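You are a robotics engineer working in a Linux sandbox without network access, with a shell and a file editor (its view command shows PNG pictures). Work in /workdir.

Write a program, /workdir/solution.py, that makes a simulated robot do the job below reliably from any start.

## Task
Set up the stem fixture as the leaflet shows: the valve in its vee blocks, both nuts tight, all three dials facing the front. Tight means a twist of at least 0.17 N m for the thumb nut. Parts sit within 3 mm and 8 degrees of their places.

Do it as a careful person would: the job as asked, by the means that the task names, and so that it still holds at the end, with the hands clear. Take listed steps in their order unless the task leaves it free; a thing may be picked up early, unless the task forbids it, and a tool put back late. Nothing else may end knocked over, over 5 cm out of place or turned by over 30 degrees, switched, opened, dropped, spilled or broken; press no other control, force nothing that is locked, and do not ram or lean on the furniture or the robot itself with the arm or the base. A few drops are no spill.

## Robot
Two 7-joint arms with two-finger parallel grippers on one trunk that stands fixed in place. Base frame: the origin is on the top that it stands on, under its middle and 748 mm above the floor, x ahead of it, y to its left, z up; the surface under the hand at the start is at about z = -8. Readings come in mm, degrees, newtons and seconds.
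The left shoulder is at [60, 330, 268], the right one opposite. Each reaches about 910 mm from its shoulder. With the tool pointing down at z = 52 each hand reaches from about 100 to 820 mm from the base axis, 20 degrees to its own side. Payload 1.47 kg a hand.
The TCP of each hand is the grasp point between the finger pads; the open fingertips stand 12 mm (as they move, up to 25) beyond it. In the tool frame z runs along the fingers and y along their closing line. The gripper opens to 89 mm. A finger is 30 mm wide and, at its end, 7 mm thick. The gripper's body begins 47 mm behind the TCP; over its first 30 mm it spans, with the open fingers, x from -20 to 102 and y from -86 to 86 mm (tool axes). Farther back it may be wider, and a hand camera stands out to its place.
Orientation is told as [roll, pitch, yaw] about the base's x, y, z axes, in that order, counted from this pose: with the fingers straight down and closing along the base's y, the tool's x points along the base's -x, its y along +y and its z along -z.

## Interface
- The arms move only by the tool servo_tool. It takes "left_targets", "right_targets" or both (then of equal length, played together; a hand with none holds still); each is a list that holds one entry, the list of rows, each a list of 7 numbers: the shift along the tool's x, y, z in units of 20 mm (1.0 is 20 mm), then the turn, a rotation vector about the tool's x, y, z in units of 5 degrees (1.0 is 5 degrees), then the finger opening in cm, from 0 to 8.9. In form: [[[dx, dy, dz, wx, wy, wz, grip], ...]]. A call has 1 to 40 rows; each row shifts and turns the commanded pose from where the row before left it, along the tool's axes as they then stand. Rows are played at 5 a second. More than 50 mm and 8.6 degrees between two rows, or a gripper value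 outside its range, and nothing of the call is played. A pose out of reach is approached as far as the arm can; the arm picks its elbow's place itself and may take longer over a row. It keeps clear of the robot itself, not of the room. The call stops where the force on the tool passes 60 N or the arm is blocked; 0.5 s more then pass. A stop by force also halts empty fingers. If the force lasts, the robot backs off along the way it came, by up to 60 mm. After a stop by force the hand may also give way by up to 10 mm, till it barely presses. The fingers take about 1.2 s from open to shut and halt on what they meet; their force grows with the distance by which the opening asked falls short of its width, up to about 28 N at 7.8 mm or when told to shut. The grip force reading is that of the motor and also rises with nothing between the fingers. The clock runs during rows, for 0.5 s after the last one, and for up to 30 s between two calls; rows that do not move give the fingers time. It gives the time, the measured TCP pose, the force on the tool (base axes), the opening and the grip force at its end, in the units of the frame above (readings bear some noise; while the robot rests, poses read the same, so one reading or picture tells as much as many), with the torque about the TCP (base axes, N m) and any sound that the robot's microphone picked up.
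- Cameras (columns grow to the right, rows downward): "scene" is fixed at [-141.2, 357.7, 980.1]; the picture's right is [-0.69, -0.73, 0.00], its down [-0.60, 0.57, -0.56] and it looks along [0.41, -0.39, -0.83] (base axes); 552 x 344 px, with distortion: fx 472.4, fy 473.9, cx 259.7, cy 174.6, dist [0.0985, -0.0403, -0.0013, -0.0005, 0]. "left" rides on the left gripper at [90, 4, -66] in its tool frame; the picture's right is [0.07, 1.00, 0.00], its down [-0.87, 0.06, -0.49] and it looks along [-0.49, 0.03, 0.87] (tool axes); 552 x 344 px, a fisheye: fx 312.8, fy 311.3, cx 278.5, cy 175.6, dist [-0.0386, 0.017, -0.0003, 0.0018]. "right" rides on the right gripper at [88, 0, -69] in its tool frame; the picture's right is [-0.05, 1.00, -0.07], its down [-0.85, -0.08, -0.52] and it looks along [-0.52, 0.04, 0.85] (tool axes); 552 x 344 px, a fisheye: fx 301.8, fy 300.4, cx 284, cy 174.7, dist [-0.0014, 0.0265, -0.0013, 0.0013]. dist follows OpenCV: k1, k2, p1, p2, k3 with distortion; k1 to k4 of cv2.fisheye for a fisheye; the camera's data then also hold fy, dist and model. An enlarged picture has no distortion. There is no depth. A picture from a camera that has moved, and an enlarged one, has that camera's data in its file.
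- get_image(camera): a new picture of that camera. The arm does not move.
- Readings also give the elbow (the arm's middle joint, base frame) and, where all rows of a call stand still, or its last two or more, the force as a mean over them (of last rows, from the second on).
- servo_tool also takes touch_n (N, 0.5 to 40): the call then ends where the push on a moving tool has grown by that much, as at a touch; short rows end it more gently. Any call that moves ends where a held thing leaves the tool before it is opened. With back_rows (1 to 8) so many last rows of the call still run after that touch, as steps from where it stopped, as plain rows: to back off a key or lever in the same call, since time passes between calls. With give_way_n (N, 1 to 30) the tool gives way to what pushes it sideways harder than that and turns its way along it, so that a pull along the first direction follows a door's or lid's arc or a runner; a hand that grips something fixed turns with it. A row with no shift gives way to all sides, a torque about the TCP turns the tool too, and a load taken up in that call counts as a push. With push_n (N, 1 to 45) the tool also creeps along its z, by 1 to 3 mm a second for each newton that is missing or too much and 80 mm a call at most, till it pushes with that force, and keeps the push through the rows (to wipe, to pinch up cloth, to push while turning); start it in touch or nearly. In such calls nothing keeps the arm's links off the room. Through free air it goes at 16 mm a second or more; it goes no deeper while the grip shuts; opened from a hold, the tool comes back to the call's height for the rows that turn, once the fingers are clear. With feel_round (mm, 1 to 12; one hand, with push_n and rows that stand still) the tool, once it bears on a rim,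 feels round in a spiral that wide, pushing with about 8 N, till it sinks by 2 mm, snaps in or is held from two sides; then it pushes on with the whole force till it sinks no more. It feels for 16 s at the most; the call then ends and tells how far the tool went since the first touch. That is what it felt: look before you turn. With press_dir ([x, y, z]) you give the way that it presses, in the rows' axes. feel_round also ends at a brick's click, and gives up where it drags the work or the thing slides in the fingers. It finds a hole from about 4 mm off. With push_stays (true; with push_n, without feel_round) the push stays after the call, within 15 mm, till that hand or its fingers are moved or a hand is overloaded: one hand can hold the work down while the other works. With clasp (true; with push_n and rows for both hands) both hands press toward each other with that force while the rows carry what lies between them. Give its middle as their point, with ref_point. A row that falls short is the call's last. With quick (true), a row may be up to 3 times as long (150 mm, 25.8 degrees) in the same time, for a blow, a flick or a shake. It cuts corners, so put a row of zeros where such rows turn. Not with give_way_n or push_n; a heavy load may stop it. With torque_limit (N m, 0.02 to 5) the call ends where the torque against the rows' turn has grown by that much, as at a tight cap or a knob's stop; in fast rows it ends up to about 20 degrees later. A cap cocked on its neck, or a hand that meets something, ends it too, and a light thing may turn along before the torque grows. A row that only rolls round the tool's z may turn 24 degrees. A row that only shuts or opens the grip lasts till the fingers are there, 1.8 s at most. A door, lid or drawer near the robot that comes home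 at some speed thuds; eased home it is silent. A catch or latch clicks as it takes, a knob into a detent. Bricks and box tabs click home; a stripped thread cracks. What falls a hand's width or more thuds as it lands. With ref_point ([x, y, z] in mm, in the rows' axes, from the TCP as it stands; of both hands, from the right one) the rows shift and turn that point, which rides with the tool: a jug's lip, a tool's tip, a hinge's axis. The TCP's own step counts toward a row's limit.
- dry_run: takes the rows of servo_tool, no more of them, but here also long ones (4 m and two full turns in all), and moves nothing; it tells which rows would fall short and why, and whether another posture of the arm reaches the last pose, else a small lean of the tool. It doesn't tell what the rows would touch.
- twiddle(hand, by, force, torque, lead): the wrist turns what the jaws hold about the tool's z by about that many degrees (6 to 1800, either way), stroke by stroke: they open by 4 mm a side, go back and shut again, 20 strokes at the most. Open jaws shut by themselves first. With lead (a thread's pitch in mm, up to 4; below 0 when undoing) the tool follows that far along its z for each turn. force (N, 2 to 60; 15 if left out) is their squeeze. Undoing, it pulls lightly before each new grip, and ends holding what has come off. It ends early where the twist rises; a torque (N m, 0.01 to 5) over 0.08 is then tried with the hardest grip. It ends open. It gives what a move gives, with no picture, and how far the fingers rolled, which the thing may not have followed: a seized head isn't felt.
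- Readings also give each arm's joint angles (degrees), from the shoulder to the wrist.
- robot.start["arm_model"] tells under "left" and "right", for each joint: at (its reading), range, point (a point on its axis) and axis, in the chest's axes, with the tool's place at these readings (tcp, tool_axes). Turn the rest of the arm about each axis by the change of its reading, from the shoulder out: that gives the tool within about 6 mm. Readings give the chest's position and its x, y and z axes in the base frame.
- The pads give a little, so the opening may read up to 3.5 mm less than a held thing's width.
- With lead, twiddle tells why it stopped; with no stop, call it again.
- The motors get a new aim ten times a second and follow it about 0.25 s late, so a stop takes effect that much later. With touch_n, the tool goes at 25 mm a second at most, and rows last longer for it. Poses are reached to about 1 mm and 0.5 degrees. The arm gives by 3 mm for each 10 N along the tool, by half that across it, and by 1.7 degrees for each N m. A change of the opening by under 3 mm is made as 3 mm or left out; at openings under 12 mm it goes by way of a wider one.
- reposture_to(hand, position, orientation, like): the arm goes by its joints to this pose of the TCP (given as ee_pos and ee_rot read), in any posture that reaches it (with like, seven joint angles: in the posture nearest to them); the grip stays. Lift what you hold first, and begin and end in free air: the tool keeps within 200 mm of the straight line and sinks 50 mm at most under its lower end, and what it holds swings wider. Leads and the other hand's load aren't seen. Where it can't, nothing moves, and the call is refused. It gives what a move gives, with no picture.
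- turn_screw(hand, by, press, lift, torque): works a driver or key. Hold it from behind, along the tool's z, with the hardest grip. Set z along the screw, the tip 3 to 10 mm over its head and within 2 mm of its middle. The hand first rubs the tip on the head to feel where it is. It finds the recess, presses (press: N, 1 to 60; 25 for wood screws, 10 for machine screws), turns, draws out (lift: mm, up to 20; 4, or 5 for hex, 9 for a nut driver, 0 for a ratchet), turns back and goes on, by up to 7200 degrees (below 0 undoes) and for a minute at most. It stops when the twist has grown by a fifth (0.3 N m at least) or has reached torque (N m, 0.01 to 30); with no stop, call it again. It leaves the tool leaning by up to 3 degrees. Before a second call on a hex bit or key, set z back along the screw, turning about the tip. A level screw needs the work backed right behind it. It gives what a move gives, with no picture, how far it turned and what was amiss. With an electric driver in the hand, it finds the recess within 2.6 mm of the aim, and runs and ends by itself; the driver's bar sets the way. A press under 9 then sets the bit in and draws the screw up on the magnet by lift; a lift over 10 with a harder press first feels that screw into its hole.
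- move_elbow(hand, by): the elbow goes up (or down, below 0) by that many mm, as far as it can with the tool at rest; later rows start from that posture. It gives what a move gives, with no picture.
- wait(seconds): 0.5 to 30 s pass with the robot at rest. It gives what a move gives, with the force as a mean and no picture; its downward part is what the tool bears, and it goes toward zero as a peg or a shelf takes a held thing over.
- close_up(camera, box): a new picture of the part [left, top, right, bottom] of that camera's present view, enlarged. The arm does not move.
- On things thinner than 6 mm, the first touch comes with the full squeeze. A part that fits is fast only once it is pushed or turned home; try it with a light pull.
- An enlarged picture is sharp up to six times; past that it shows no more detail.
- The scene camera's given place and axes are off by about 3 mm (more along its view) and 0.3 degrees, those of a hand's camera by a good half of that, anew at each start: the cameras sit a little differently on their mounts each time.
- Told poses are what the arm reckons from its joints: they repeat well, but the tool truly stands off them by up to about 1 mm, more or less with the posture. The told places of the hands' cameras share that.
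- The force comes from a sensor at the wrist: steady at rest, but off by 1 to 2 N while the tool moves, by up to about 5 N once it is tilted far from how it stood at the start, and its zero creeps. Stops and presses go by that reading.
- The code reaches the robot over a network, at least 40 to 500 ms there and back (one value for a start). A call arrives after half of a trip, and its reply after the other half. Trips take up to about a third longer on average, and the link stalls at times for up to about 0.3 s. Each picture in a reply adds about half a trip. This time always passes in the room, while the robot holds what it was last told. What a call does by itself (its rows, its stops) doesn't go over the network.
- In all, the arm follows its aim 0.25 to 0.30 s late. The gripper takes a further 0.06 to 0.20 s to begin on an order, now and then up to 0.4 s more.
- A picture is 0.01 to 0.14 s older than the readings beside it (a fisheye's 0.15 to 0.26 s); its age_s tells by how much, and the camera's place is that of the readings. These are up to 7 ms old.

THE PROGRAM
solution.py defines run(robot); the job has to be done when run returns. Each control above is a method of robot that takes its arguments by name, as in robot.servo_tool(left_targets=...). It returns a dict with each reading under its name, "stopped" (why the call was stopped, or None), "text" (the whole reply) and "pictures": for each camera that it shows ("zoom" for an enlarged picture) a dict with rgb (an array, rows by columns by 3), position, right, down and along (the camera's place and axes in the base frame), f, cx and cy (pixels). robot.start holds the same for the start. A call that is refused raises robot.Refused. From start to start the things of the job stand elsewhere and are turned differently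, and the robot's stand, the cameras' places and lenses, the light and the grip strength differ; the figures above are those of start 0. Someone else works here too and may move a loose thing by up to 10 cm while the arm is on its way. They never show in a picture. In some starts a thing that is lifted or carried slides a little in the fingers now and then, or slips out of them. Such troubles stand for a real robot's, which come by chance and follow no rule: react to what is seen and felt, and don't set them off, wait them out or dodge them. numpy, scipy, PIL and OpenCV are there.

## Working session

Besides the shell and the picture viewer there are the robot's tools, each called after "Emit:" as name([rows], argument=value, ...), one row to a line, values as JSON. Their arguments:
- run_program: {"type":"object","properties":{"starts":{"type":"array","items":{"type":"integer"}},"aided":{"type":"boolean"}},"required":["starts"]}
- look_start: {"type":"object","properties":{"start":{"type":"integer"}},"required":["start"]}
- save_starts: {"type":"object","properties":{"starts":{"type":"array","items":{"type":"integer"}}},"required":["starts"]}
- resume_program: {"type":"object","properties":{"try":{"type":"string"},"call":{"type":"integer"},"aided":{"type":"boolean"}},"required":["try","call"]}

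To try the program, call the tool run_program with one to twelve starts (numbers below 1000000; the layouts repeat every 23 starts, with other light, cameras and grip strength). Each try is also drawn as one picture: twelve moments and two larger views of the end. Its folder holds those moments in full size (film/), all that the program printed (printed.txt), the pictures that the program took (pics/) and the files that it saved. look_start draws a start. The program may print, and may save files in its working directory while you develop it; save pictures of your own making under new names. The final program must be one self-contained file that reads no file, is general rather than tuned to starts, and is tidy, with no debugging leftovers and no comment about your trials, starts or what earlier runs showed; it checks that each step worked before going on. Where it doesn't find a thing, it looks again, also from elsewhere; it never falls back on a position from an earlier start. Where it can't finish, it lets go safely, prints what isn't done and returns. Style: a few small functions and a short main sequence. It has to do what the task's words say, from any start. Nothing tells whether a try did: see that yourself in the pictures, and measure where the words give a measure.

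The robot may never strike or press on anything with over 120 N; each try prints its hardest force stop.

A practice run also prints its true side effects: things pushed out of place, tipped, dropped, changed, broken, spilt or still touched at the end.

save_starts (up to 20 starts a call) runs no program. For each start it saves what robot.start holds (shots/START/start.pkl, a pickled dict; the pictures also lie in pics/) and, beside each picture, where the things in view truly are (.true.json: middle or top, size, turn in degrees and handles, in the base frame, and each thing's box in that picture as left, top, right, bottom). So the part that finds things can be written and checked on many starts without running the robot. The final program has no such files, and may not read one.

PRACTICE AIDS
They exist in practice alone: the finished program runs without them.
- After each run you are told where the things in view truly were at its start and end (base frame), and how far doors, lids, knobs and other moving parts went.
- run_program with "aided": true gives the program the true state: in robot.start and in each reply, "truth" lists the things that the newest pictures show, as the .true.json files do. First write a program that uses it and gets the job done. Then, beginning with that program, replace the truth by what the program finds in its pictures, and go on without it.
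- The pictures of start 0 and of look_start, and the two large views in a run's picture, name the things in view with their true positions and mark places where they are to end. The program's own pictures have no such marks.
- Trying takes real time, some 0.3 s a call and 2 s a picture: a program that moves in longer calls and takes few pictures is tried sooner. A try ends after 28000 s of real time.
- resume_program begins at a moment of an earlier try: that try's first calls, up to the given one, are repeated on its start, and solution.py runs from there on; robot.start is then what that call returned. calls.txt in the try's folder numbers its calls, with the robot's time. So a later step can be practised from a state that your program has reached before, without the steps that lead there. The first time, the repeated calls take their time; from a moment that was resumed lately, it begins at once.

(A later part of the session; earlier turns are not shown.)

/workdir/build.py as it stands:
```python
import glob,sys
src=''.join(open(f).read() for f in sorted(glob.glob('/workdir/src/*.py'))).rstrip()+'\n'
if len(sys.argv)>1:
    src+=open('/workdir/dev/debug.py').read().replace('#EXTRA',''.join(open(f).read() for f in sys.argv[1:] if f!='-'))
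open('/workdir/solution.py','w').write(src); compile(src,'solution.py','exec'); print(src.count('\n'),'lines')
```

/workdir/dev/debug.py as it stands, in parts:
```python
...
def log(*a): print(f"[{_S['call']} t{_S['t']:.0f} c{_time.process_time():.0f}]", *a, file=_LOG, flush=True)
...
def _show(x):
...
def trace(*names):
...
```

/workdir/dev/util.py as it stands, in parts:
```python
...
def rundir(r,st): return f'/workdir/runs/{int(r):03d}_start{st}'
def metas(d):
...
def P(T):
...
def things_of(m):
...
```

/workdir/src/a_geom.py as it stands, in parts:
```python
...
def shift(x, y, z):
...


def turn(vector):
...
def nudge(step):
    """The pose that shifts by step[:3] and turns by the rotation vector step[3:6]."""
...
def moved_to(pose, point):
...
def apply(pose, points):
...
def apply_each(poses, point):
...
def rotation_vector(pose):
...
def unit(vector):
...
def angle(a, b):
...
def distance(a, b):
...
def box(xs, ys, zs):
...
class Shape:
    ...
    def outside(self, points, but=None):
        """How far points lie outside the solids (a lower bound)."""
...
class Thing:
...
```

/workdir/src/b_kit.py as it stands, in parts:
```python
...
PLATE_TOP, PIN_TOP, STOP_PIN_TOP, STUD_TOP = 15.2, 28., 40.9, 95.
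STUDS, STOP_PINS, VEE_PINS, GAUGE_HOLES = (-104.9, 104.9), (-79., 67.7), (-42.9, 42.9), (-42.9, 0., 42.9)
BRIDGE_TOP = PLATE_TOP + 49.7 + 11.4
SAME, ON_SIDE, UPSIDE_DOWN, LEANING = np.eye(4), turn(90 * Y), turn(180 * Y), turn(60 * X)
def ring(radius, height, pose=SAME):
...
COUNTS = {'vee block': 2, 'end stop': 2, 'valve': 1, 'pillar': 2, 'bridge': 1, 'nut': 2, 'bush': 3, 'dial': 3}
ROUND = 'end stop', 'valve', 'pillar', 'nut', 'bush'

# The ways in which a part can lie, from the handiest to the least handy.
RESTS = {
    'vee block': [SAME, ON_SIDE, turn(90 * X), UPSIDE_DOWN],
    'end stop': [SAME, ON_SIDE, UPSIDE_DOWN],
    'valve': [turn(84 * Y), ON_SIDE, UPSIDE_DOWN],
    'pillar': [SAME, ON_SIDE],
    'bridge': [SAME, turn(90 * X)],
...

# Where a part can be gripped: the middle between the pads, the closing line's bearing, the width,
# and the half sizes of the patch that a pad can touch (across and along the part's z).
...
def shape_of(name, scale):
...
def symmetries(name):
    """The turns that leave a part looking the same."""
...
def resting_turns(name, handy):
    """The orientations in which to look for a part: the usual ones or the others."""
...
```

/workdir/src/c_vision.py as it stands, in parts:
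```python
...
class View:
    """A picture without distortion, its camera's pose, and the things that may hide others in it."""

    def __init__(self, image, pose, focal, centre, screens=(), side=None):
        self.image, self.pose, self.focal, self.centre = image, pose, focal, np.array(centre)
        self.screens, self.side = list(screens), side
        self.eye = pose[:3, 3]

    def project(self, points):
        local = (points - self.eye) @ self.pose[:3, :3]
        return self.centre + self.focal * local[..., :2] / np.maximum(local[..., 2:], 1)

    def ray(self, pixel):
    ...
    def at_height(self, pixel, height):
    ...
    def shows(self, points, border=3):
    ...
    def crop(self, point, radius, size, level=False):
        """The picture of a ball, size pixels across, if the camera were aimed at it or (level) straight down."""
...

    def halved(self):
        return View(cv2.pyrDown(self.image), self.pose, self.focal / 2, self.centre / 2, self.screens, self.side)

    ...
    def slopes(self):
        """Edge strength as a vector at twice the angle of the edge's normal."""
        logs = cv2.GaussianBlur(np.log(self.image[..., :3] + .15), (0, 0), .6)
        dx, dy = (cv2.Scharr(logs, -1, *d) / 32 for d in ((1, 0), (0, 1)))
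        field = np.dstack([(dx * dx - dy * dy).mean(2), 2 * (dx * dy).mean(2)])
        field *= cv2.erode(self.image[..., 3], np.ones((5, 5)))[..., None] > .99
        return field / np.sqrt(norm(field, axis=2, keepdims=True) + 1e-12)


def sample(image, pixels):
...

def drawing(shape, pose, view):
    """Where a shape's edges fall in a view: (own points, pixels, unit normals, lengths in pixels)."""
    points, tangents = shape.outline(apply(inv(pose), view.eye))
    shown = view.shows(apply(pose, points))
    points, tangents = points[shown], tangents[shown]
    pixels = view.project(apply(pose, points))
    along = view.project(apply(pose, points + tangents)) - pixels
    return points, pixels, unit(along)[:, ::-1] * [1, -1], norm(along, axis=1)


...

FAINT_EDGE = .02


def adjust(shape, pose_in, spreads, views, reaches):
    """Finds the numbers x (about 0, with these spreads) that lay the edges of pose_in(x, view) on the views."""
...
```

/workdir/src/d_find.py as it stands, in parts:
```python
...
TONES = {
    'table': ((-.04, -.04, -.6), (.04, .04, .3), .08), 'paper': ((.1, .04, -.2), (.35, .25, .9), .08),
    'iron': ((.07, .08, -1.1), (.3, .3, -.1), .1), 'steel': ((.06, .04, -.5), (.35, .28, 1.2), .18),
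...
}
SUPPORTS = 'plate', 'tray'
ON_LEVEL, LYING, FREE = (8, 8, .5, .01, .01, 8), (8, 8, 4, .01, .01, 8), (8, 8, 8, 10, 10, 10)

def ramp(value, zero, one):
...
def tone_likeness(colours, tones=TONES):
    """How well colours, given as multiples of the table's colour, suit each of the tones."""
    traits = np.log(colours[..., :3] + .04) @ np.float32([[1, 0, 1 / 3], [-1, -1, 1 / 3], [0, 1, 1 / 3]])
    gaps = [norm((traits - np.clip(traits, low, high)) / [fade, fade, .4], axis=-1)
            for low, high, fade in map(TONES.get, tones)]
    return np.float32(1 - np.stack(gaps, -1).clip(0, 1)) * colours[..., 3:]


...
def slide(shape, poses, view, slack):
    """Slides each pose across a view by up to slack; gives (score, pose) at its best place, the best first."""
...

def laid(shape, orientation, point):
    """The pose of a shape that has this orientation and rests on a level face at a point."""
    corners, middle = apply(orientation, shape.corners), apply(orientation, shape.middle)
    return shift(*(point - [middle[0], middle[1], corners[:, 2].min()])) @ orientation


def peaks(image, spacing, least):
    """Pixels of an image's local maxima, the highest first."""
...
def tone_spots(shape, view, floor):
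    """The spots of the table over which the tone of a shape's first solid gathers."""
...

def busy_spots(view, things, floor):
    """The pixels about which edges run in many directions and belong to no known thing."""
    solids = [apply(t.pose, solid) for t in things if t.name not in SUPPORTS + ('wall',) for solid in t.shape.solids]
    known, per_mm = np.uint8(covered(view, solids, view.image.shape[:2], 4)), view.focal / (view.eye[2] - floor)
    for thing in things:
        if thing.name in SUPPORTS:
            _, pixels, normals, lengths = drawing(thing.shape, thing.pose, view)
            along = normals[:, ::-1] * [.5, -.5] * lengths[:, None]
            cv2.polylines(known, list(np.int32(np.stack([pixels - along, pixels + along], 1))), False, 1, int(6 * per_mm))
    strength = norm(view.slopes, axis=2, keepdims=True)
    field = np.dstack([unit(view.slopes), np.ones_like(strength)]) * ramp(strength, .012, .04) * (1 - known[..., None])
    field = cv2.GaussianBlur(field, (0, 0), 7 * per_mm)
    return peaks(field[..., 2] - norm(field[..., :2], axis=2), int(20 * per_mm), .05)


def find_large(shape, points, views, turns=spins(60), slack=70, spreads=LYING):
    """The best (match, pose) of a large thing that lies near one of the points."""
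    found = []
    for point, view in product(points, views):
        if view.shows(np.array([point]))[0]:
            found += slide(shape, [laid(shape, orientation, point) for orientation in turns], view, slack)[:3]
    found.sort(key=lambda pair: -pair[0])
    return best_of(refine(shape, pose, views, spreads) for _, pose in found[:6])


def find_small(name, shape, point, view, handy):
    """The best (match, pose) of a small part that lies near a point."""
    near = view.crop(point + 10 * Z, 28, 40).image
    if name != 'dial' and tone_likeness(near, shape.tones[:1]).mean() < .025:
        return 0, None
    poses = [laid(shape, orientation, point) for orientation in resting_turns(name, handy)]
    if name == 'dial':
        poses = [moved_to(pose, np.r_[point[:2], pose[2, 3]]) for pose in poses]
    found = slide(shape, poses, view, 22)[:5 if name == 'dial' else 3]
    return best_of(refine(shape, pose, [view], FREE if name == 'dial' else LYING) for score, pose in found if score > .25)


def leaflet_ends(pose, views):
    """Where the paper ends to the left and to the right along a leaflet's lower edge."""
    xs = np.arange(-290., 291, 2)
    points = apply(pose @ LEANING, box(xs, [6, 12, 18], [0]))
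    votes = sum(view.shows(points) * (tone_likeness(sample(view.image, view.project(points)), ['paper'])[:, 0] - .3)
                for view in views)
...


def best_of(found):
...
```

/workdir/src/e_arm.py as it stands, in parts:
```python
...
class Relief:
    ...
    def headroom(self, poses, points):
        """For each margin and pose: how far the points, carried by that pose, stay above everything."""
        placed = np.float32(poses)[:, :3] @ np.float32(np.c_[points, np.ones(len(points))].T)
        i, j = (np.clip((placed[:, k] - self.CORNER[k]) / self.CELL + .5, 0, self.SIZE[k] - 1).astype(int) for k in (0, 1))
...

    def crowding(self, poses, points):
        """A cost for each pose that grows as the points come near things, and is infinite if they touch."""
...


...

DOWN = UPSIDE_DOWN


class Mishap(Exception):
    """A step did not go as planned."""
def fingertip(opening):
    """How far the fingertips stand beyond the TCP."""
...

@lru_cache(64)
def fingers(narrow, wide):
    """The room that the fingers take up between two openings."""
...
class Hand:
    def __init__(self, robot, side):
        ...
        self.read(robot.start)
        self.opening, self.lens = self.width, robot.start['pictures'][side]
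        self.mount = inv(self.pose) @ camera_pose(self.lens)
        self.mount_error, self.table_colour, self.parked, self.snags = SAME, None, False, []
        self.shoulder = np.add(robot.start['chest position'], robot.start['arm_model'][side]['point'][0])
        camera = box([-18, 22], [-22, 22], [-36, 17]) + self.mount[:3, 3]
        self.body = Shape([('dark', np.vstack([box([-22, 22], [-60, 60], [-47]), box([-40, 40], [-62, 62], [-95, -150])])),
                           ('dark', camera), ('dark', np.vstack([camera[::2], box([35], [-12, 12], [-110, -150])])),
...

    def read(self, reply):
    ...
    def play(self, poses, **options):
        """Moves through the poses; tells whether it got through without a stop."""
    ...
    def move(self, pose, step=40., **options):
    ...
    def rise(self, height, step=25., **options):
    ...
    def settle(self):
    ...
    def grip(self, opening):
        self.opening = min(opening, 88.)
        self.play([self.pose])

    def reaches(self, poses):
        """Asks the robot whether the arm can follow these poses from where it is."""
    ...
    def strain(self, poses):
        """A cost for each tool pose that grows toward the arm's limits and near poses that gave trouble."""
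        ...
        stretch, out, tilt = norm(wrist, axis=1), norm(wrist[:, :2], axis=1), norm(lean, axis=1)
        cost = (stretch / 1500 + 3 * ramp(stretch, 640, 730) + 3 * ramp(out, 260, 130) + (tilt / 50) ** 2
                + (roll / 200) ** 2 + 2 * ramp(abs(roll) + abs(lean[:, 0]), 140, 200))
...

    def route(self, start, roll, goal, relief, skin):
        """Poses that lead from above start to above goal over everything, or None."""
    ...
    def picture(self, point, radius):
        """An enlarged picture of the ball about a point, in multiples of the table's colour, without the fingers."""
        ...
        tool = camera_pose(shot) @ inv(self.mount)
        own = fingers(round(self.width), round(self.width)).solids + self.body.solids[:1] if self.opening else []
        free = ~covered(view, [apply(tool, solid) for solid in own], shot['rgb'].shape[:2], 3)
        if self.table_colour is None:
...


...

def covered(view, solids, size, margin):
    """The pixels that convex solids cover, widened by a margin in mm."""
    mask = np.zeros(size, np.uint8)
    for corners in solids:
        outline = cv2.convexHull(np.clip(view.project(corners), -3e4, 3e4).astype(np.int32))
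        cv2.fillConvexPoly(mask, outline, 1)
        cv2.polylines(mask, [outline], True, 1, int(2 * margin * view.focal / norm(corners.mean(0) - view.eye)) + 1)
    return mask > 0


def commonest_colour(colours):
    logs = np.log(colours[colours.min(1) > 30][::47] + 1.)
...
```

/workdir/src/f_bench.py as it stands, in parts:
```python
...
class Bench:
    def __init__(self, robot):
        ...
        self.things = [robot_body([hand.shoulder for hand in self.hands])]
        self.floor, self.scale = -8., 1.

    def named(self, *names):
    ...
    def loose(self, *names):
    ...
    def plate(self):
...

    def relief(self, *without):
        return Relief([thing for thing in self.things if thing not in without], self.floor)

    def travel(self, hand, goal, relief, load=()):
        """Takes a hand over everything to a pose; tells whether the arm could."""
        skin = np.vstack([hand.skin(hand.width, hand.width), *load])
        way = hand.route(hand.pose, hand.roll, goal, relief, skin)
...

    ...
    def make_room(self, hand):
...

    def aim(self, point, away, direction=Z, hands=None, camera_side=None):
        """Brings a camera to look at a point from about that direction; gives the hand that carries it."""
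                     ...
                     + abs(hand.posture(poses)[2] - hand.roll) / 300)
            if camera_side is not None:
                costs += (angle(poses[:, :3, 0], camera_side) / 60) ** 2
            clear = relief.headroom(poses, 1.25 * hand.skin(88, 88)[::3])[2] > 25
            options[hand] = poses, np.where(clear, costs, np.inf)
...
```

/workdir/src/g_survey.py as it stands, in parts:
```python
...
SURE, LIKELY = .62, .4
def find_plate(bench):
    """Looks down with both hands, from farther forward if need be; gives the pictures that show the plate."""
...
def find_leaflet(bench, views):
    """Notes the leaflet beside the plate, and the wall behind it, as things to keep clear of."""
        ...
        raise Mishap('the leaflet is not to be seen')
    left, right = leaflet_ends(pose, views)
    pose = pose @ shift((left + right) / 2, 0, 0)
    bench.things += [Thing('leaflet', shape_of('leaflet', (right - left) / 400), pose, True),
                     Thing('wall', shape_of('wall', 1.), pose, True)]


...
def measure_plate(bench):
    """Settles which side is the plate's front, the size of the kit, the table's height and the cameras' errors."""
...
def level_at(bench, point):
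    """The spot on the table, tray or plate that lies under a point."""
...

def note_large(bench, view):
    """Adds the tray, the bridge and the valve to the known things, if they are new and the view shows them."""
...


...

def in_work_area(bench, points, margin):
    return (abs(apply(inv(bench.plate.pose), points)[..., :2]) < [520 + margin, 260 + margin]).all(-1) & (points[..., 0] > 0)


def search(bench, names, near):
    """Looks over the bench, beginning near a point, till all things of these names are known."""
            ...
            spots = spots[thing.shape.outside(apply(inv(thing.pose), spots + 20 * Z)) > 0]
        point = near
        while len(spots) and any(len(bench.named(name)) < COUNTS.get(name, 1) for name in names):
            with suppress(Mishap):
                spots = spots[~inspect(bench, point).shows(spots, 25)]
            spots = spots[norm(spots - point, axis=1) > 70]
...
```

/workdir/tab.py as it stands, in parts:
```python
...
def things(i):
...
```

View /workdir/pics/v.png

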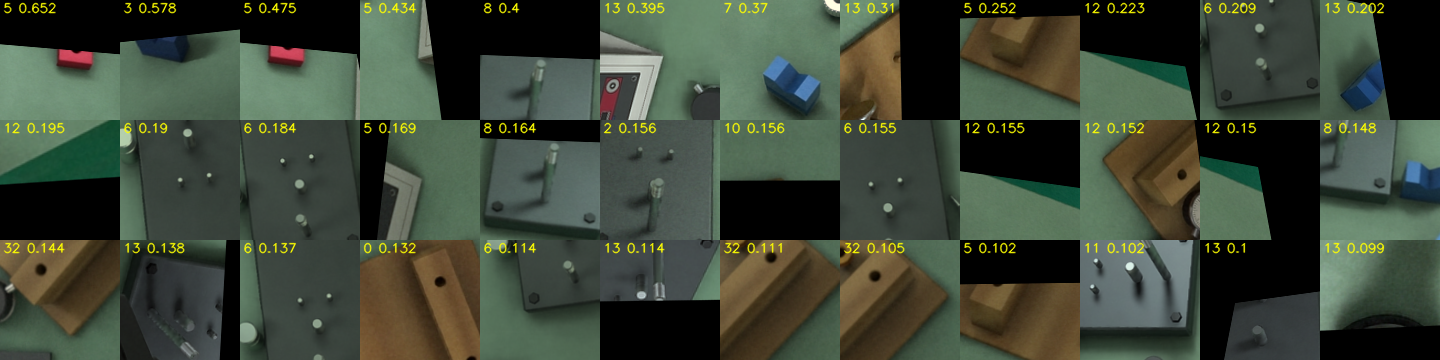

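```bash
cd /workdir && python3 - <<'E'
p='src/c_vision.py'; s=open(p).read()
s=s.replace('''    """A picture without distortion, its camera's pose, and the things that may hide others in it."""''','''    """A picture without distortion, its camera's pose, and the things that may hide others in it.

    The picture's fourth channel is 0 where nothing can be seen, 2 where all is accounted for, and else 1.
    """''')
s=s.replace("field *= cv2.erode(self.image[..., 3], np.ones((5, 5)))[..., None] > .99","field *= cv2.dilate(abs(self.image[..., 3] - 1), np.ones((5, 5)))[..., None] < .02")
s=s.replace("""    def halved(self):""","""    def without(self, things, margin):
        \"\"\"This view with the things, or just the edges of those that others can lie on, marked as accounted for.\"\"\"
        solids = [apply(t.pose, solid) for t in things if t.name not in (*SUPPORTS, 'wall') for solid in t.shape.solids]
        known, image = covered(self, solids, self.image.shape[:2], margin), self.image.copy()
        for thing in [t for t in things if t.name in SUPPORTS]:
            _, pixels, normals, lengths = drawing(thing.shape, thing.pose, self)
            along, per_mm = normals[:, ::-1] * [.5, -.5] * lengths[:, None], self.focal / norm(thing.middle - self.eye)
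            strokes = list(np.int32(np.stack([pixels - along, pixels + along], 1)))
            cv2.polylines(known, strokes, False, 1, int(2 * margin * per_mm) + 1)
        image[..., 3] *= 1 + known
        return View(image, self.pose, self.focal, self.centre, self.screens, self.side)

    def halved(self):""")
s=s.replace("def drawing(","""def covered(view, solids, size, margin):
    \"\"\"The pixels that convex solids cover, widened by a margin in mm.\"\"\"
    mask = np.zeros(size, np.uint8)
    for corners in solids:
        outline = cv2.convexHull(np.clip(view.project(corners), -3e4, 3e4).astype(np.int32))
        cv2.fillConvexPoly(mask, outline, 1)
        cv2.polylines(mask, [outline], True, 1, int(2 * margin * view.focal / norm(corners.mean(0) - view.eye)) + 1)
    return mask


def drawing(""")
s=s.replace("FAINT_EDGE = .02\n\n\n","").replace("pictures\n\nclass View","pictures\n\nFAINT_EDGE = .02\n\n\nclass View")
open(p,'w').write(s)

p='src/e_arm.py'; s=open(p).read()
a=s.index('def covered('); b=s.index('def commonest_colour'); s=s[:a]+s[b:]
s=s.replace("""self.body.solids[:1] if self.opening else []""","self.body.solids[:1]")
s=s.replace("free = ~covered(view, [apply(tool, solid) for solid in own], shot['rgb'].shape[:2], 3)","free = covered(view, [apply(tool, solid) for solid in own], shot['rgb'].shape[:2], 3) == 0")
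s=s.replace("own = fingers(round(self.width), round(self.width)).solids","apart = round(self.width) + 9 * (self.opening == 0)\n        own = fingers(apart, apart).solids")
open(p,'w').write(s)

p='src/b_kit.py'; s=open(p).read()
s=s.replace("ROUND = 'end stop', 'valve', 'pillar', 'nut', 'bush'\n","ROUND, SUPPORTS = ('end stop', 'valve', 'pillar', 'nut', 'bush'), ('plate', 'tray')\n")
a=s.index('# Where a part can be gripped'); b=s.index('@lru_cache')
s=s[:a]+'''# Where a part can be gripped: the middle between the pads (x, z), the closing line's turn from y, the width,
# the half sizes of the patch that a pad can touch (across and along z), and the cost of choosing that grip.
GRIPS = {
    'vee block': [(0, 0, 90, 18.8, 15, 15, 0), (0, 0, 0, 39.2, 9, 15, .1)],
    'end stop': [(0, 0, 0, 18.9, 0, 18, 0)],
    'valve': [(0, z, 0, 6, 0, 13, abs(z - 6) / 40) for z in (-6, 6, 16, 28)],
    'pillar': [(0, 0, 0, 18.4, 0, 24, 0)],
    'bridge': [(x, 0, 0, 29.6, 15, 5.5, abs(x) / 30) for x in (-44, -22, 0, 22, 44)],
    'nut': [(0, 2.6, 0, 23.6, 0, 4.5, 0)],
    'bush': [(0, 5.5, 0, 20.4, 0, 3.8, 0), (0, -3.9, 0, 12.7, 0, 5.5, .3)],
    'dial': [(0, 0, 0, 17.8, 11, 15, 0), (0, 0, 90, 37.5, 8.8, 0, .2)],
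}


'''+s[b:]
open(p,'w').write(s)

p='src/d_find.py'; s=open(p).read()
s=s.replace("SUPPORTS = 'plate', 'tray'\n","").replace("'table': ((-.04, -.04, -.6)","'table': ((-.04, -.04, -1)")
s=s.replace("* colours[..., 3:]","* colours[..., 3:].clip(0, 1)")
s=s.replace("ON_LEVEL, LYING, FREE = (8, 8, .5,","ON_LEVEL, LYING, FREE = (8, 8, .3,")
a=s.index('def busy_spots'); b=s.index('def find_large')
s=s[:a]+'''def busy_spots(view, floor):
    """The points, well inside a view, about which edges that no shadow explains run in many directions."""
    per_mm, image = view.focal / (view.eye[2] - floor), view.image.copy()
    image[..., :3] = cv2.GaussianBlur(image[..., :3], (0, 0), 1)
    slopes = View(image, view.pose, view.focal, view.centre).slopes
    foreign = cv2.dilate(1 - tone_likeness(image, ['table', 'wood', 'iron']).max(2), np.ones((5, 5)))
    weight = (ramp(norm(slopes, axis=2), .012, .04) * ramp(foreign, .1, .5))[..., None]
    field = cv2.GaussianBlur(np.dstack([unit(slopes) * weight, weight]), (0, 0), 6 * per_mm)
    pixels = peaks(field[..., 2] - norm(field[..., :2], axis=2), int(20 * per_mm), .05)
    points = [view.at_height(pixel, floor + 18) for pixel in pixels]
    return [point for point in points if view.shows(point + ring(12, 0)).mean() > .7 and in_open(view, [point])[0]]


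def in_open(view, points):
    """Whether points lie well away from a view's border and from the fingers."""
    seen = np.pad(np.uint8(view.image[1:-1, 1:-1, 3] > 0), 1)
    room = sample(cv2.distanceTransform(seen, cv2.DIST_L2, 3), view.project(np.array(points)))
    return room * norm(points - view.eye, axis=1) / view.focal > 35


'''+s[b:]
a=s.index('def find_small'); b=s.index('def leaflet_ends')
s=s[:a]+'''def find_small(name, shape, point, view, handy):
    """The best (match, pose) of a small part that lies near a point."""
    near = view.crop(point + 10 * Z, 28, 40).image
    if name != 'dial' and tone_likeness(near, shape.tones[:1]).mean() < .025:
        return 0, None
    poses = [laid(shape, orientation, point) for orientation in resting_turns(name, handy)]
    found = slide(shape, [moved_to(pose, np.r_[point[:2], pose[2, 3]]) for pose in poses], view, 22)
    return best_of(refine(shape, pose, [view], freedom(name, pose)) for score, pose in found[:4] if score > .25)


def freedom(name, pose):
    """How far a part's pose may be from a guess: a part that stands on a face can only shift and spin."""
    return ON_LEVEL if abs(pose[2, 2]) > .9999 and name != 'dial' else FREE


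'''+s[b:]
open(p,'w').write(s)

p='src/f_bench.py'; s=open(p).read()
s=s.replace(", camera_side=None","").replace("""            if camera_side is not None:
                costs += (angle(poses[:, :3, 0], camera_side) / 60) ** 2
""","")
s=s.rstrip()+'''

    def look(self, point, radius, away, direction=Z, hands=None):
        return self.picture(self.aim(point, away, direction, hands), point, radius)


'''
s=s.replace("skin = np.vstack([hand.skin(hand.width, hand.width), *load])","""hand.opening = 0 if load else WIDE_OPEN
        skin = np.vstack([hand.skin(hand.width, max(hand.width, hand.opening)), *load])""")
open(p,'w').write(s)
p='src/e_arm.py'; s=open(p).read()
s=s.replace("DOWN = UPSIDE_DOWN\n","DOWN, WIDE_OPEN = UPSIDE_DOWN, 88.\n").replace("self.opening = min(opening, 88.)","self.opening = opening")
open(p,'w').write(s)

p='src/g_survey.py'; s=open(p).read()
s=s.replace("""    left, right = leaflet_ends(pose, views)
    pose = pose @ shift((left + right) / 2, 0, 0)
    bench.things += [Thing('leaflet', shape_of('leaflet', (right - left) / 400), pose, True),
                     Thing('wall', shape_of('wall', 1.), pose, True)]
""","""    leaflet = Thing('large leaflet', shape_of('leaflet', 1.3), pose, True)
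    bench.things += [leaflet, Thing('wall', shape_of('wall', 1.), pose, True)]
    for x in (-200, 200):
        with suppress(Mishap):
            views = views + [bench.look(apply(pose, [x, 0, 0]), 240, 480, unit(Z - .4 * pose[:3, 1]))]
    left, right = leaflet_ends(pose, views)
    leaflet.name, leaflet.shape = 'leaflet', shape_of('leaflet', (right - left) / 400)
    leaflet.pose = pose @ shift((left + right) / 2, 0, 0)
""")
a=s.index('def note_large'); b=s.index('def in_work_area')
s=s[:a]+'''def find_tray(bench, views):
    shape = shape_of('tray', bench.scale)
    points = [point for view in views for point in tone_spots(shape, view, bench.floor)]
    for point in points + list(apply(bench.plate.pose, box([320, -320], [20], [0]))):
        with suppress(Mishap):
            view = bench.look(point, 240, 450)
            score, pose = find_large(shape, tone_spots(shape, view, bench.floor), [view], spreads=ON_LEVEL)
            if score > .35:
                bench.things.append(Thing('tray', shape, pose, True))
                return


def note_long(bench, hand, view):
    """Adds the bridge and the valve to the known things, if they are new and the view shows them."""
    for name, turns, slack in (('bridge', spins(45, 180), 105), ('valve', spins(60) @ ON_SIDE, 20)):
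        shape = shape_of(name, bench.scale)
        for point in tone_spots(shape, view, bench.floor):
            if not bench.named(name) and in_open(view, [point])[0] and view.shows(np.array([point]))[0]:
                score, pose = find_large(shape, [level_at(bench, point)], [view], turns, slack, freedom(name, turns[0]))
                if score > .25:
                    close = bench.picture(hand, pose[:3, 3], shape.radius + 30)
                    score, pose = track(shape, pose, [close], freedom(name, pose), 25)
                if score > LIKELY:
                    bench.things.append(Thing(name, shape, pose))


def note_small(bench, view, point):
    """Adds the small part that a close view shows at a point, if it shows one."""
    found, view = [], view.without(bench.things, 1)
    for handy, name in product((True, False), ('vee block', 'bush', 'nut', 'end stop', 'pillar', 'dial')):
        if best_of(found)[0] < SURE or (handy and name != 'dial'):
            found.append((*find_small(name, shape_of(name, bench.scale), level_at(bench, point), view, handy), name))
    score, pose, name = best_of(found)
    if score > LIKELY:
        shape, sight = shape_of(name, bench.scale), pose[:3, 3] - view.eye
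        gap = apply(pose, shape.corners)[:, 2].min() - level_at(bench, pose[:3, 3])[2]
        bench.things.append(Thing(name, shape, shift(*-gap * sight / sight[2]) @ pose))


def inspect(bench, point, tried):
    """Looks at the bench about a point, and closely at everything there that is not known."""
    hand = bench.aim(point, 430)
    view = bench.picture(hand, point, 240)
    note_long(bench, hand, view)
    for _ in range(16):
        spots = [spot for spot in busy_spots(view.without(bench.things, 3), bench.floor)
                 if in_work_area(bench, spot, 100) and all(norm(spot - old) > 14 for old in tried)]
        if not spots:
            break
        tried.append(spots[0])
        note_small(bench, bench.picture(hand, spots[0], 72), spots[0])
    return view


'''+s[b:]
s=s.replace("        point = near\n","        point, tried = near, []\n").replace("spots = spots[~inspect(bench, point).shows(spots, 25)]","view = inspect(bench, point, tried)\n                spots = spots[~(view.shows(spots) & in_open(view, spots))]").replace("COUNTS.get(name, 1)","COUNTS[name]")
open(p,'w').write(s)
p='src/d_find.py'; s=open(p).read()
s=s.replace("def laid(","""def track(shape, pose, views, spreads, slack):
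    \"\"\"Finds a thing again that may be off its pose by about slack; gives (match, pose).\"\"\"
    starts = pose, slide(shape, [pose], views[-1], slack)[0][1]
    return best_of(refine(shape, start, views, spreads) for start in starts)


def laid(""")
open(p,'w').write(s)
E
cat > src/h_plan.py <<'E'
# ---------------------------------------------------------------- choosing a hand and a grip

PLAY = 9.  # how much wider than a part the fingers open


@dataclass
class Plan:
    """A hand takes a part of that width at the tool pose pick and lets it go at place."""
    cost: float = np.inf
    part: Thing = None
    hand: Hand = None
    width: float = 0.
    pick: np.ndarray = None
    place: np.ndarray = None

    @property
    def goal(self):
        return self.place @ inv(self.pick) @ self.part.pose


@lru_cache
def grips(name, scale, central):
    """For each way to grip a part: its width, tool poses in the part's frame and their costs."""
    ways, corners = [], shape_of(name, scale).corners
    for x, z, heading, width, across, along, cost in GRIPS[name]:
        frame, tip = shift(x * scale, 0, z * scale) @ turn(heading * Z), fingertip(width * scale)
        pitches, offsets = ([0], [0]) if central else (np.arange(0, 360, 7.5), [-10, -5, 0, 5, 10])
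        options = np.array(list(product(pitches, offsets, [-7, -3, 0, 2.5, 5, 8, 12])))
        tools = np.array([frame @ turn(pitch * Y) @ DOWN @ shift(off, 0, depth - tip) for pitch, off, depth in options])
        patch = apply(frame, box(np.linspace(-across, across, 7), [0], np.linspace(-along, along, 7)) * scale)
        inside = np.array([apply_each(inv(tools), point) for point in patch])
        held = ramp(np.minimum(15.5 - abs(inside[..., 0]), tip - inside[..., 2]), 0, 4).mean(0)
        proud = corners[abs(apply(inv(frame), corners)[:, 1]) > width * scale / 2 + .5][::4]
        for corner in proud:
            spot = apply_each(inv(tools), corner)
            held[(abs(spot[:, 0]) < 17) & (spot[:, 2] < tip + 1.5)] = 0
        costs = cost + 2.5 * ramp(held, .7, .1) ** 2 + (options[:, 1] / 18) ** 2 + options[:, 2] / 200
        ways.append((width * scale, tools[held > .17], costs[held > .17]))
    return ways


def plan_move(bench, part, goals, goal_costs=0., central=False):
    """The cheapest way to take a part to one of the goals in one go."""
    relief, best = bench.relief(part), Plan()
    starts = part.pose @ symmetries(part.name)
    for lean, (width, tools, costs) in product((5, 68), grips(part.name, bench.scale, central)):
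        picks, places = starts[:, None] @ tools, goals[:, None] @ tools
        steep = [poses[..., 2, 2] < -np.cos(np.radians(lean)) for poses in (picks, places)]
        usable = steep[0].any(0) & steep[1].any(0) & (costs + .5 + (lean > 5) < best.cost)
        if not usable.any():
            continue
        pick_costs, place_costs = (handling_costs(bench, relief, poses, chosen & usable, width)
                                   for poses, chosen in zip((picks, places), steep))
        place_costs += np.reshape(goal_costs, (-1, 1))
        totals = costs + pick_costs.min(1) + place_costs.min(1) + [[.15 * hand.parked] for hand in bench.hands]
        h, k = np.unravel_index(totals.argmin(), totals.shape)
        if totals[h, k] < best.cost:
            best = Plan(totals[h, k], part, bench.hands[h], width,
                        picks[pick_costs[h, :, k].argmin(), k], places[place_costs[h, :, k].argmin(), k])
    return best


def handling_costs(bench, relief, poses, chosen, width):
    """For each hand and each of the chosen tool poses: the cost of opening or shutting the fingers there."""
    costs = np.full((2, *chosen.shape), np.inf)
    costs[:, chosen] = [hand.strain(poses[chosen]) for hand in bench.hands]
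    chosen = np.isfinite(costs).any(0)
    jaws = fingers(round(width), round(width + PLAY)).skin
    costs[:, chosen] += relief.crowding(poses[chosen], jaws)
    for hand, own in zip(bench.hands, costs):
        chosen = np.isfinite(own)
        own[chosen] += np.where(relief.headroom(poses[chosen], hand.body.skin[::3])[2] > 4, 0, np.inf)
    return costs


def free_spot(bench, part):
    """A clear spot of the table that both hands reach well, away from where a part lies."""
    spots = box(range(160, 620, 20), range(-500, 501, 20), [bench.floor])
    spots = spots[in_work_area(bench, spots, -50)]
    relief, poses = bench.relief(part), np.array([shift(*spot) for spot in spots])
    costs = sum(ramp(abs(norm((spots - hand.shoulder)[:, :2], axis=1) - 430), 50, 500) for hand in bench.hands)
    for radius, weight in ((10, 9), (30, 9), (50, 3), (70, .6), (100, .2)):
        costs += weight * (relief.headroom(poses, ring(radius, 1))[2] < 0)
    return spots[(costs + (norm(spots - part.middle, axis=1) < 60)).argmin()]


def plan_aside(bench, part):
    """The cheapest way to lay a part on a clear spot, if possible in a handier way."""
    spot, rests = free_spot(bench, part), RESTS[part.name]
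    rolls = spins(12) if part.name in ROUND else symmetries(part.name)
    goals, costs = zip(*[(laid(part.shape, spin @ rest @ roll, spot), 3. * rank) for rank, rest in enumerate(rests)
                         for spin in spins(12) for roll in (rolls[::6] if part.name in ROUND else rolls)])
    return plan_move(bench, part, np.array(goals), costs)


E
cat > src/i_carry.py <<'E'
# ---------------------------------------------------------------- taking, carrying and fitting

def above(pose, relief, skin, clearance, least):
    """The pose raised by at least `least`, and so far that the skin clears everything."""
    return shift(0, 0, max(least, clearance - relief.headroom(np.array([pose]), skin)[1, 0])) @ pose


def among(bench, view, *subjects):
    """The view with everything near the first subject, but for the subjects, as what may hide them."""
    view.screens = [thing for thing in bench.things if thing not in subjects and thing.name != 'wall'
                    and norm(thing.middle - subjects[0].middle) < thing.shape.radius + subjects[0].shape.radius + 50]
    return view


def confirm(bench, part, views):
    """Brings a part's pose up to date, or forgets the part if it is gone."""
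    views = [among(bench, view, part) for view in views]
    score, pose = track(part.shape, part.pose, views, freedom(part.name, part.pose), 10)
    if score < .33:
        bench.forget(part)
        raise Mishap(f'the {part.name} is not where it was')
    part.pose = pose


def reach(hand, pose):
    """Moves to a pose, and corrects what the arm falls short by."""
    for _ in range(3):
        if not hand.move(pose, 12):
            raise Mishap(hand.reply['stopped'])
        if distance(hand.pose, pose) < .35:
            break


def hover_over(bench, plan, views):
    """Brings the open hand over a part and has a last look at it; corrects the plan by what it sees."""
    hand, part, relief = plan.hand, plan.part, bench.relief()
    bench.make_room(hand)
    if not bench.travel(hand, above(plan.pick, relief, hand.skin(plan.width, WIDE_OPEN), 20, 50), relief):
        raise Mishap(f'the {part.name} is out of reach')
    before = part.pose
    confirm(bench, part, views + [bench.picture(hand, part.middle, part.shape.radius + 25)])
    if distance(before, part.pose) > 6:
        raise Mishap(f'the {part.name} has moved')
    plan.pick = part.pose @ inv(before) @ plan.pick


def grasp(hand, pick, width):
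    """Lowers the fingers round a part and shuts them."""
    closing = pick[:3, 1]
    way_in = Z - closing * closing[2]
    hand.grip(width + PLAY)
    reach(hand, shift(*way_in / way_in[2] * (hand.pose[2, 3] - pick[2, 3] - 5)) @ pick)
    if hand.move(pick, touch_n=5) or distance(hand.pose, pick) < 1.5:
        hand.grip(0)
        if -3.5 < hand.width - width < 2:
            return
        hand.grip(width + PLAY)
    hand.snags.append(pick)
    hand.rise(60)
    raise Mishap('the fingers did not get hold')


def in_hand(bench, plan, view, held):
    """How the part sits in the fingers, as its pose in the tool's frame."""
    hand, part, spreads = plan.hand, plan.part, (3, .6, 3, 1, 6, 1)
    part.pose = hand.pose @ held
    among(bench, view, part)
    found = [refine(part.shape, part.pose, [view], spreads, hand.pose)]
    for x, z, pitch in product((0, -4, 4), (0, 5), (0, -14, 14)):
        if best_of(found)[0] < SURE:
            slid = shift(x, 0, z + 12) @ turn(pitch * Y) @ shift(0, 0, -12)
            found.append(refine(part.shape, hand.pose @ slid @ held, [view], spreads, hand.pose))
    score, part.pose = best_of(found)
    if score < .3:
        raise Mishap(f'the {part.name} sits askew in the fingers')
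    return inv(hand.pose) @ part.pose


def drift_of(bench, base, view):
    """The small move that takes a fixed thing from where it is thought to be to where the view shows it."""
    score, pose = refine(base.shape, base.pose, [among(bench, view, base)], (3, 3, .3, .01, .01, 1))
    if score < .25:
        raise Mishap(f'the {base.name} is not where it was')
    pivot = moved_to(SAME, base.middle)
    step = adjust(base.shape, lambda x, _: pivot @ nudge(x) @ inv(pivot) @ pose, (2, 2, .3, .01, .01, 1), [view], (4, 3, 2))
    return pivot @ nudge(step) @ inv(pivot) @ pose @ inv(base.pose)


def lower(hand, place):
    """Lowers what the hand holds till it bears; tells whether it got home."""
    hand.move(shift(0, 0, -3) @ place, touch_n=4)
    if hand.pose[2, 3] > place[2, 3] + 1.8:
        hand.play([hand.pose] * 3, push_n=10, feel_round=3, press_dir=(-hand.pose[2, :3]).tolist())
    return hand.pose[2, 3] < place[2, 3] + 1.8


def let_go(hand, width):
    hand.grip(width + PLAY)
    hand.rise(55)


def deliver(bench, plan, goal, held, base):
    """Carries a held part over its goal, looks at both, and lowers it."""
    hand, part, relief = plan.hand, plan.part, bench.relief(plan.part)
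    load = apply(held, part.shape.skin)
    hover = above(goal @ inv(held), relief, np.vstack([load, hand.skin(plan.width, plan.width)]), 14, 20)
    if not bench.travel(hand, hover, relief, [load]):
        raise Mishap('the place is out of reach')
    for _ in range(3):
        middle = apply(hand.pose @ held, part.shape.middle)
        view = bench.picture(hand, (2 * middle + goal[:3, 3]) / 3, max(70, min(part.shape.radius + 20, 100)))
        held = in_hand(bench, plan, view, held)
        place = (drift_of(bench, base, view) if base else SAME) @ goal @ inv(held)
        reach(hand, moved_to(place, np.r_[place[:2, 3], hand.pose[2, 3]]))
        if lower(hand, place) or not base:
            part.pose = hand.pose @ held
            return
        hand.rise(hover[2, 3] - hand.pose[2, 3], 10)
    raise Mishap(f'the {part.name} does not go home')


def carry(bench, plan, views=(), base=None):
    """Takes a part to the plan's goal and keeps hold of it there; else puts it back or notes its loss."""
    hand, part, goal = plan.hand, plan.part, plan.goal
    hover_over(bench, plan, list(views))
    way = hand.route(plan.pick, hand.roll, plan.place, bench.relief(part), apply(inv(plan.pick) @ part.pose, part.shape.corners))
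    if not way or not hand.reaches([plan.pick, *way, plan.place]):
        hand.snags.append(plan.place if hand.reaches([plan.pick]) else plan.pick)
        raise Mishap(f'the {part.name} cannot be carried that way')
    grasp(hand, plan.pick, plan.width)
    start, held = part.pose, inv(hand.pose) @ part.pose
    try:
        hand.rise(20, 8)
        deliver(bench, plan, goal, held, base)
    except Mishap:
        part.pose = hand.pose @ held
        if hand.width > 2 and put_back(bench, plan, held):
            part.pose = start
        bench.forget(part)
        raise


def put_back(bench, plan, held):
    hand, load = plan.hand, apply(held, plan.part.shape.skin)
    hand.snags.append(plan.place)
    with suppress(Mishap):
        if bench.travel(hand, shift(0, 0, 30) @ plan.pick, bench.relief(plan.part), [load]):
            hand.move(plan.pick, touch_n=3)
            let_go(hand, plan.width)
            return True
    return False


E
cat > src/j_job.py <<'E'
# ---------------------------------------------------------------- the job

STEPS = ([('vee block', x, PLATE_TOP + 15.8) for x in VEE_PINS] + [('end stop', x, PLATE_TOP + 18.65) for x in STOP_PINS]
         + [('valve', np.mean(STOP_PINS), PLATE_TOP + 26.9)] + [('pillar', x, PLATE_TOP + 24.85) for x in STUDS]
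         + [('bridge', 0, BRIDGE_TOP - 5.7)] + [('nut', x, BRIDGE_TOP + 7.15) for x in STUDS]
         + [('bush', x, BRIDGE_TOP - 1.7) for x in GAUGE_HOLES] + [('dial', x, BRIDGE_TOP + 30) for x in GAUGE_HOLES])


def touch_plate(bench):
    """Feels the plate's height with each hand, and shifts the camera's place to agree with it."""
    spots = bench.plate.pose @ np.array([shift(x, y, PLATE_TOP * bench.scale) for x, y, _ in
                                         box([0, -20, 20, -60, 60, -90, 90], [0, -32, 32], [0])])
    poses, gaps = np.vstack([spot @ spins(4) @ DOWN @ shift(0, 0, -fingertip(0)) for spot in spots]), []
    for hand in sorted(bench.hands, key=lambda h: h.parked):
        relief = bench.relief()
        pose = poses[(relief.crowding(shift(0, 0, 5) @ poses, hand.skin(0, 0)) + hand.strain(poses)).argmin()]
        bench.make_room(hand)
        if bench.travel(hand, shift(0, 0, 100) @ pose, relief):
            hand.grip(0)
            if hand.move(shift(0, 0, 7) @ pose, touch_n=6) and not hand.rise(-14, 1, touch_n=3):
                hand.settle()
                gaps.append(hand.pose[2, 3] - pose[2, 3])
                hand.mount_error = inv(hand.mount) @ shift(0, 0, -gaps[-1]) @ hand.mount @ hand.mount_error
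            hand.rise(100)
    lift = np.mean(gaps or [0])
    bench.floor += lift
    for thing in bench.things:
        thing.pose = shift(0, 0, lift) @ thing.pose


def examine(bench, part):
    """A close look from above at a part that does not stand on a face; gives the pictures."""
    if freedom(part.name, part.pose) != FREE:
        return []
    views = [bench.look(part.middle, part.shape.radius + 25, 220)]
    confirm(bench, part, views)
    return views


def lay_aside(bench, part):
    views = examine(bench, part)
    plan = plan_aside(bench, part)
    if not plan.hand:
        raise Mishap(f'the {part.name} cannot be gripped')
    carry(bench, plan, views)
    let_go(plan.hand, plan.width)
    bench.forget(part)


def fit_once(bench, name, seat):
    """One attempt to bring a part of that name to its seat; tells whether it is there."""
    search(bench, COUNTS, bench.last_loss)
    for part in bench.loose():
        if bench.plate.shape.outside(apply(inv(bench.plate.pose) @ part.pose, part.shape.corners) * [1, 1, 0] + 7 * Z).min() < -3:
            lay_aside(bench, part)
            return False
    goals = seat @ (spins(24) if name == 'dial' else symmetries(name))
    costs = (name == 'dial') * np.sqrt(angle(goals[:, :3, 0], seat[:3, 0]) / 180)
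    part = min(bench.loose(name), key=lambda p: plan_move(bench, p, goals, costs, name == 'nut').cost)
    views = examine(bench, part)
    plan = plan_move(bench, part, goals, costs, name == 'nut')
    if plan.cost > 9:
        lay_aside(bench, part)
        return False
    carry(bench, plan, views, bench.named('bridge')[0] if name in ('bush', 'dial') else bench.plate)
    let_go(plan.hand, plan.width)
    plan.hand.grip(WIDE_OPEN)
    view = among(bench, bench.picture(plan.hand, part.middle, part.shape.radius + 25), part)
    score, part.pose = refine(part.shape, part.pose, [view], (2, 2, 2, 4, 4, 4))
    part.fixed = True
    return True


def run(robot):
    bench = Bench(robot)
    views = find_plate(bench)
    find_leaflet(bench, views)
    measure_plate(bench)
    find_tray(bench, views)
    search(bench, COUNTS, bench.plate.middle)
    touch_plate(bench)
    for name, x, z in STEPS:
        seat = bench.plate.pose @ shift(x * bench.scale, 0, z * bench.scale) @ turn(-90 * Y * (name == 'valve'))
        for _ in range(6):
            with suppress(Mishap):
                if fit_once(bench, name, seat):
                    break
        else:
            print('Not done:', name)
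            return
E
python3 - <<'E'
p='/workdir/src/f_bench.py'; s=open(p).read()
s=s.replace("self.floor, self.scale = -8., 1.\n","self.floor, self.scale, self.last_loss = -8., 1., None\n")
s=s.replace("    def relief(self","""    def forget(self, part):
        self.things.remove(part)
        self.last_loss = np.r_[part.middle[:2], self.floor]

    def relief(self""")
open(p,'w').write(s)
p='/workdir/src/e_arm.py'; s=open(p).read()
a=s.index("        placed = np.float32(poses)"); b=s.index("    def crowding")
s=s[:a]+'''        room, points = np.zeros((3, len(poses))), np.float32(np.c_[points, np.ones(len(points))].T)
        for first in range(0, len(poses), 100):
            placed = np.float32(poses[first:first + 100, :3]) @ points
            i, j = (np.int32(placed[:, k] / self.CELL + float(.5 - self.CORNER[k] / self.CELL)).clip(0, self.SIZE[k] - 1)
                    for k in (0, 1))
            cells = i * self.SIZE[1] + j
            room[:, first:first + 100] = [(placed[:, 2] - heights.take(cells)).min(1) for heights in self.maps]
        return room

'''+s[b:]
open(p,'w').write(s)
E
cat > dev/x_trace.py <<'E'
trace('plan_move','examine','confirm','track','in_hand','drift_of','lower','fit_once','touch_plate','measure_plate','note_small','leaflet_ends','free_spot')
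_fs=find_small
def find_small(name, shape, point, view, handy):
    r=_fs(name, shape, point, view, handy)
    if r[0]>.3: log('    small',name,handy,_show(r))
    return r
_rf=refine
def refine(*a,**k):
    r=_rf(*a,**k); c=_tb.extract_stack()[-2].name
    if c in('in_hand','drift_of','fit_once','seated'): log('    refine',c,'%.2f'%r[0],'shift',(r[1]-a[1])[:3,3],'turn',rotation_vector(r[1]@inv(a[1])))
    return r
E
cat > /tmp/t.py <<'E'
exec(open('/workdir/dev/util.py').read())
class R: start=pickle.load(open('shots/12/start.pkl','rb'))
b=Bench(R); m=metas(rundir(9,12))[-1]; b.things=[t for t in things_of(m) if not(t.name in('nut','end stop') and t.pose[2,2]<.5)]; b.floor=m['floor']; b.scale=m['scale']
for t in b.loose(): t.pose=shift(0,0,level_at(b,t.pose[:3,3])[2]-apply(t.pose,t.shape.corners)[:,2].min()+4.4*(t.name=='valve'))@t.pose
print(len(fingers(19,28).skin),len(b.hands[0].body.skin))
d=[x for x in b.loose('dial') if x.pose[2,3]>14][0]; t=time.process_time(); p=plan_aside(b,d); print(p.cost,P(d.pose),P(p.pick),P(p.place),time.process_time()-t); d.pose=p.goal if p.hand else shift(0,300,0)@d.pose
for name,x,z in STEPS:
    seat = b.plate.pose @ shift(x * b.scale, 0, z * b.scale) @ turn(-90 * Y * (name == 'valve'))
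    goals = seat @ (spins(24) if name == 'dial' else symmetries(name)); costs = (name == 'dial') * np.sqrt(angle(goals[:, :3, 0], seat[:3, 0]) / 180)
    t=time.process_time(); p=min([plan_move(b,q,goals,costs,name=='nut') for q in b.loose(name)],key=lambda p:p.cost)
    print(name,round(p.cost,2),p.hand and p.hand.side,round(p.width),P(p.pick),P(p.place),round(time.process_time()-t,1))
    if p.hand: p.part.pose=p.goal;p.part.fixed=True
E
OMP_NUM_THREADS=1 python3 /tmp/t.py
```

```text
1674 2083
12.117977238965484 (349.8 -169.7 18.3|x-167 z90/103) (350.0 -165.8 45.2|x103 z172/-93) (190.4 -121.9 29.4|x60 z172/-120) 0.30357318699999997
vee block 1.1 right 39 (208.0 -43.5 33.4|x78 z180/115) (314.8 -181.1 48.5|x85 z180/39) 0.2
vee block 1.39 right 39 (357.6 -0.4 33.4|x103 z180/109) (307.2 -266.2 48.5|x85 z180/39) 0.0
end stop 0.96 right 19 (216.8 55.3 32.2|x75 z180/40) (318.0 -145.4 47.4|x70 z180/39) 0.2
end stop 1.94 right 19 (484.3 -267.7 31.2|x44 z165/44) (304.5 -296.0 46.4|x-95 z165/-95) 0.3
valve 1.25 right 6 (129.2 -559.5 47.1|x-86 z167/169) (310.7 -226.9 57.5|x-95 z172/85) 0.3
pillar 1.65 right 18 (347.6 -74.5 36.9|x90 z172/-90) (315.1 -108.3 52.0|x115 z173/-65) 1.6
pillar 2.03 right 18 (642.9 -62.7 32.6|x105 z173/-75) (298.9 -335.3 47.7|x70 z173/-110) 0.8
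bridge 1.49 right 29 (447.5 98.0 21.5|x100 z180/36) (311.0 -223.7 86.1|x85 z180/39) 0.3
nut 0.88 left 23 (318.6 154.0 23.3|x-29 z180/97) (320.3 -119.7 99.2|x-65 z180/39) 0.1
nut 1.26 right 23 (374.4 76.6 23.3|x45 z180/96) (301.7 -327.6 99.2|x-5 z180/39) 0.0
bush 1.17 right 20 (383.1 -296.9 31.1|x-1 z180/-174) (314.8 -181.1 95.9|x25 z180/39) 0.3
bush 1.23 right 20 (386.7 -481.3 31.1|x-30 z180/-98) (311.0 -223.7 95.9|x70 z180/39) 0.1
bush 1.43 right 20 (345.5 -730.3 31.1|x-60 z180/108) (307.2 -266.2 95.9|x70 z180/39) 0.1
dial 4.59 left 37 (191.3 -120.5 25.8|x60 z142/-120) (310.8 -158.2 104.7|x-80 z128/-80) 0.4
dial 6.98 right 37 (198.7 -415.3 24.9|x77 z143/-101) (309.1 -244.8 105.9|x85 z120/85) 0.2
dial 9.34 right 37 (206.4 -491.7 31.9|x-58 z159/-55) (305.3 -287.6 97.5|x-95 z112/85) 0.1
```

```bash
cd /workdir && sed -i 's|+ (tilt / 50) \*\* 2$|+ (tilt / 50) ** 2 + .3 * (tilt > 3)|' src/e_arm.py && cat > dev/x_nut.py <<'E'
_deliver=deliver
def deliver(bench, plan, goal, held, base):
    if plan.part.name!='nut' or not base: return _deliver(bench, plan, goal, held, base)
    h=plan.hand; part=plan.part
    _deliver(bench, plan, shift(0,0,(STUD_TOP-BRIDGE_TOP)*bench.scale-1)@goal, held, base)
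    h.rise(-20,2,touch_n=3); h.settle(); log('NUT bottom above bridge',(h.pose@held)[2,3]-goal[2,3]); part.pose=h.pose@held
    for k in range(8):
        h.read(h.robot.twiddle(hand=h.side,by=360 if k<2 else 720,lead=1.25,torque=.25)); h.opening=h.width
        v=among(bench,bench.picture(h,part.middle,35),part)
        sc,part.pose=best_of(refine(part.shape,shift(0,0,-d)@part.pose,[v],(.5,.5,3,1,1,1)) for d in (0,2,4,6))
        log('NUT',k,sc,(part.pose-goal)[:3,3],'tool',(h.pose@held-goal)[:3,3])
        if part.pose[2,3]-goal[2,3]<1 and 'twist' in h.reply['text']: break
E
python3 build.py dev/x_trace.py dev/x_nut.py
```

```text
1514 lines
```

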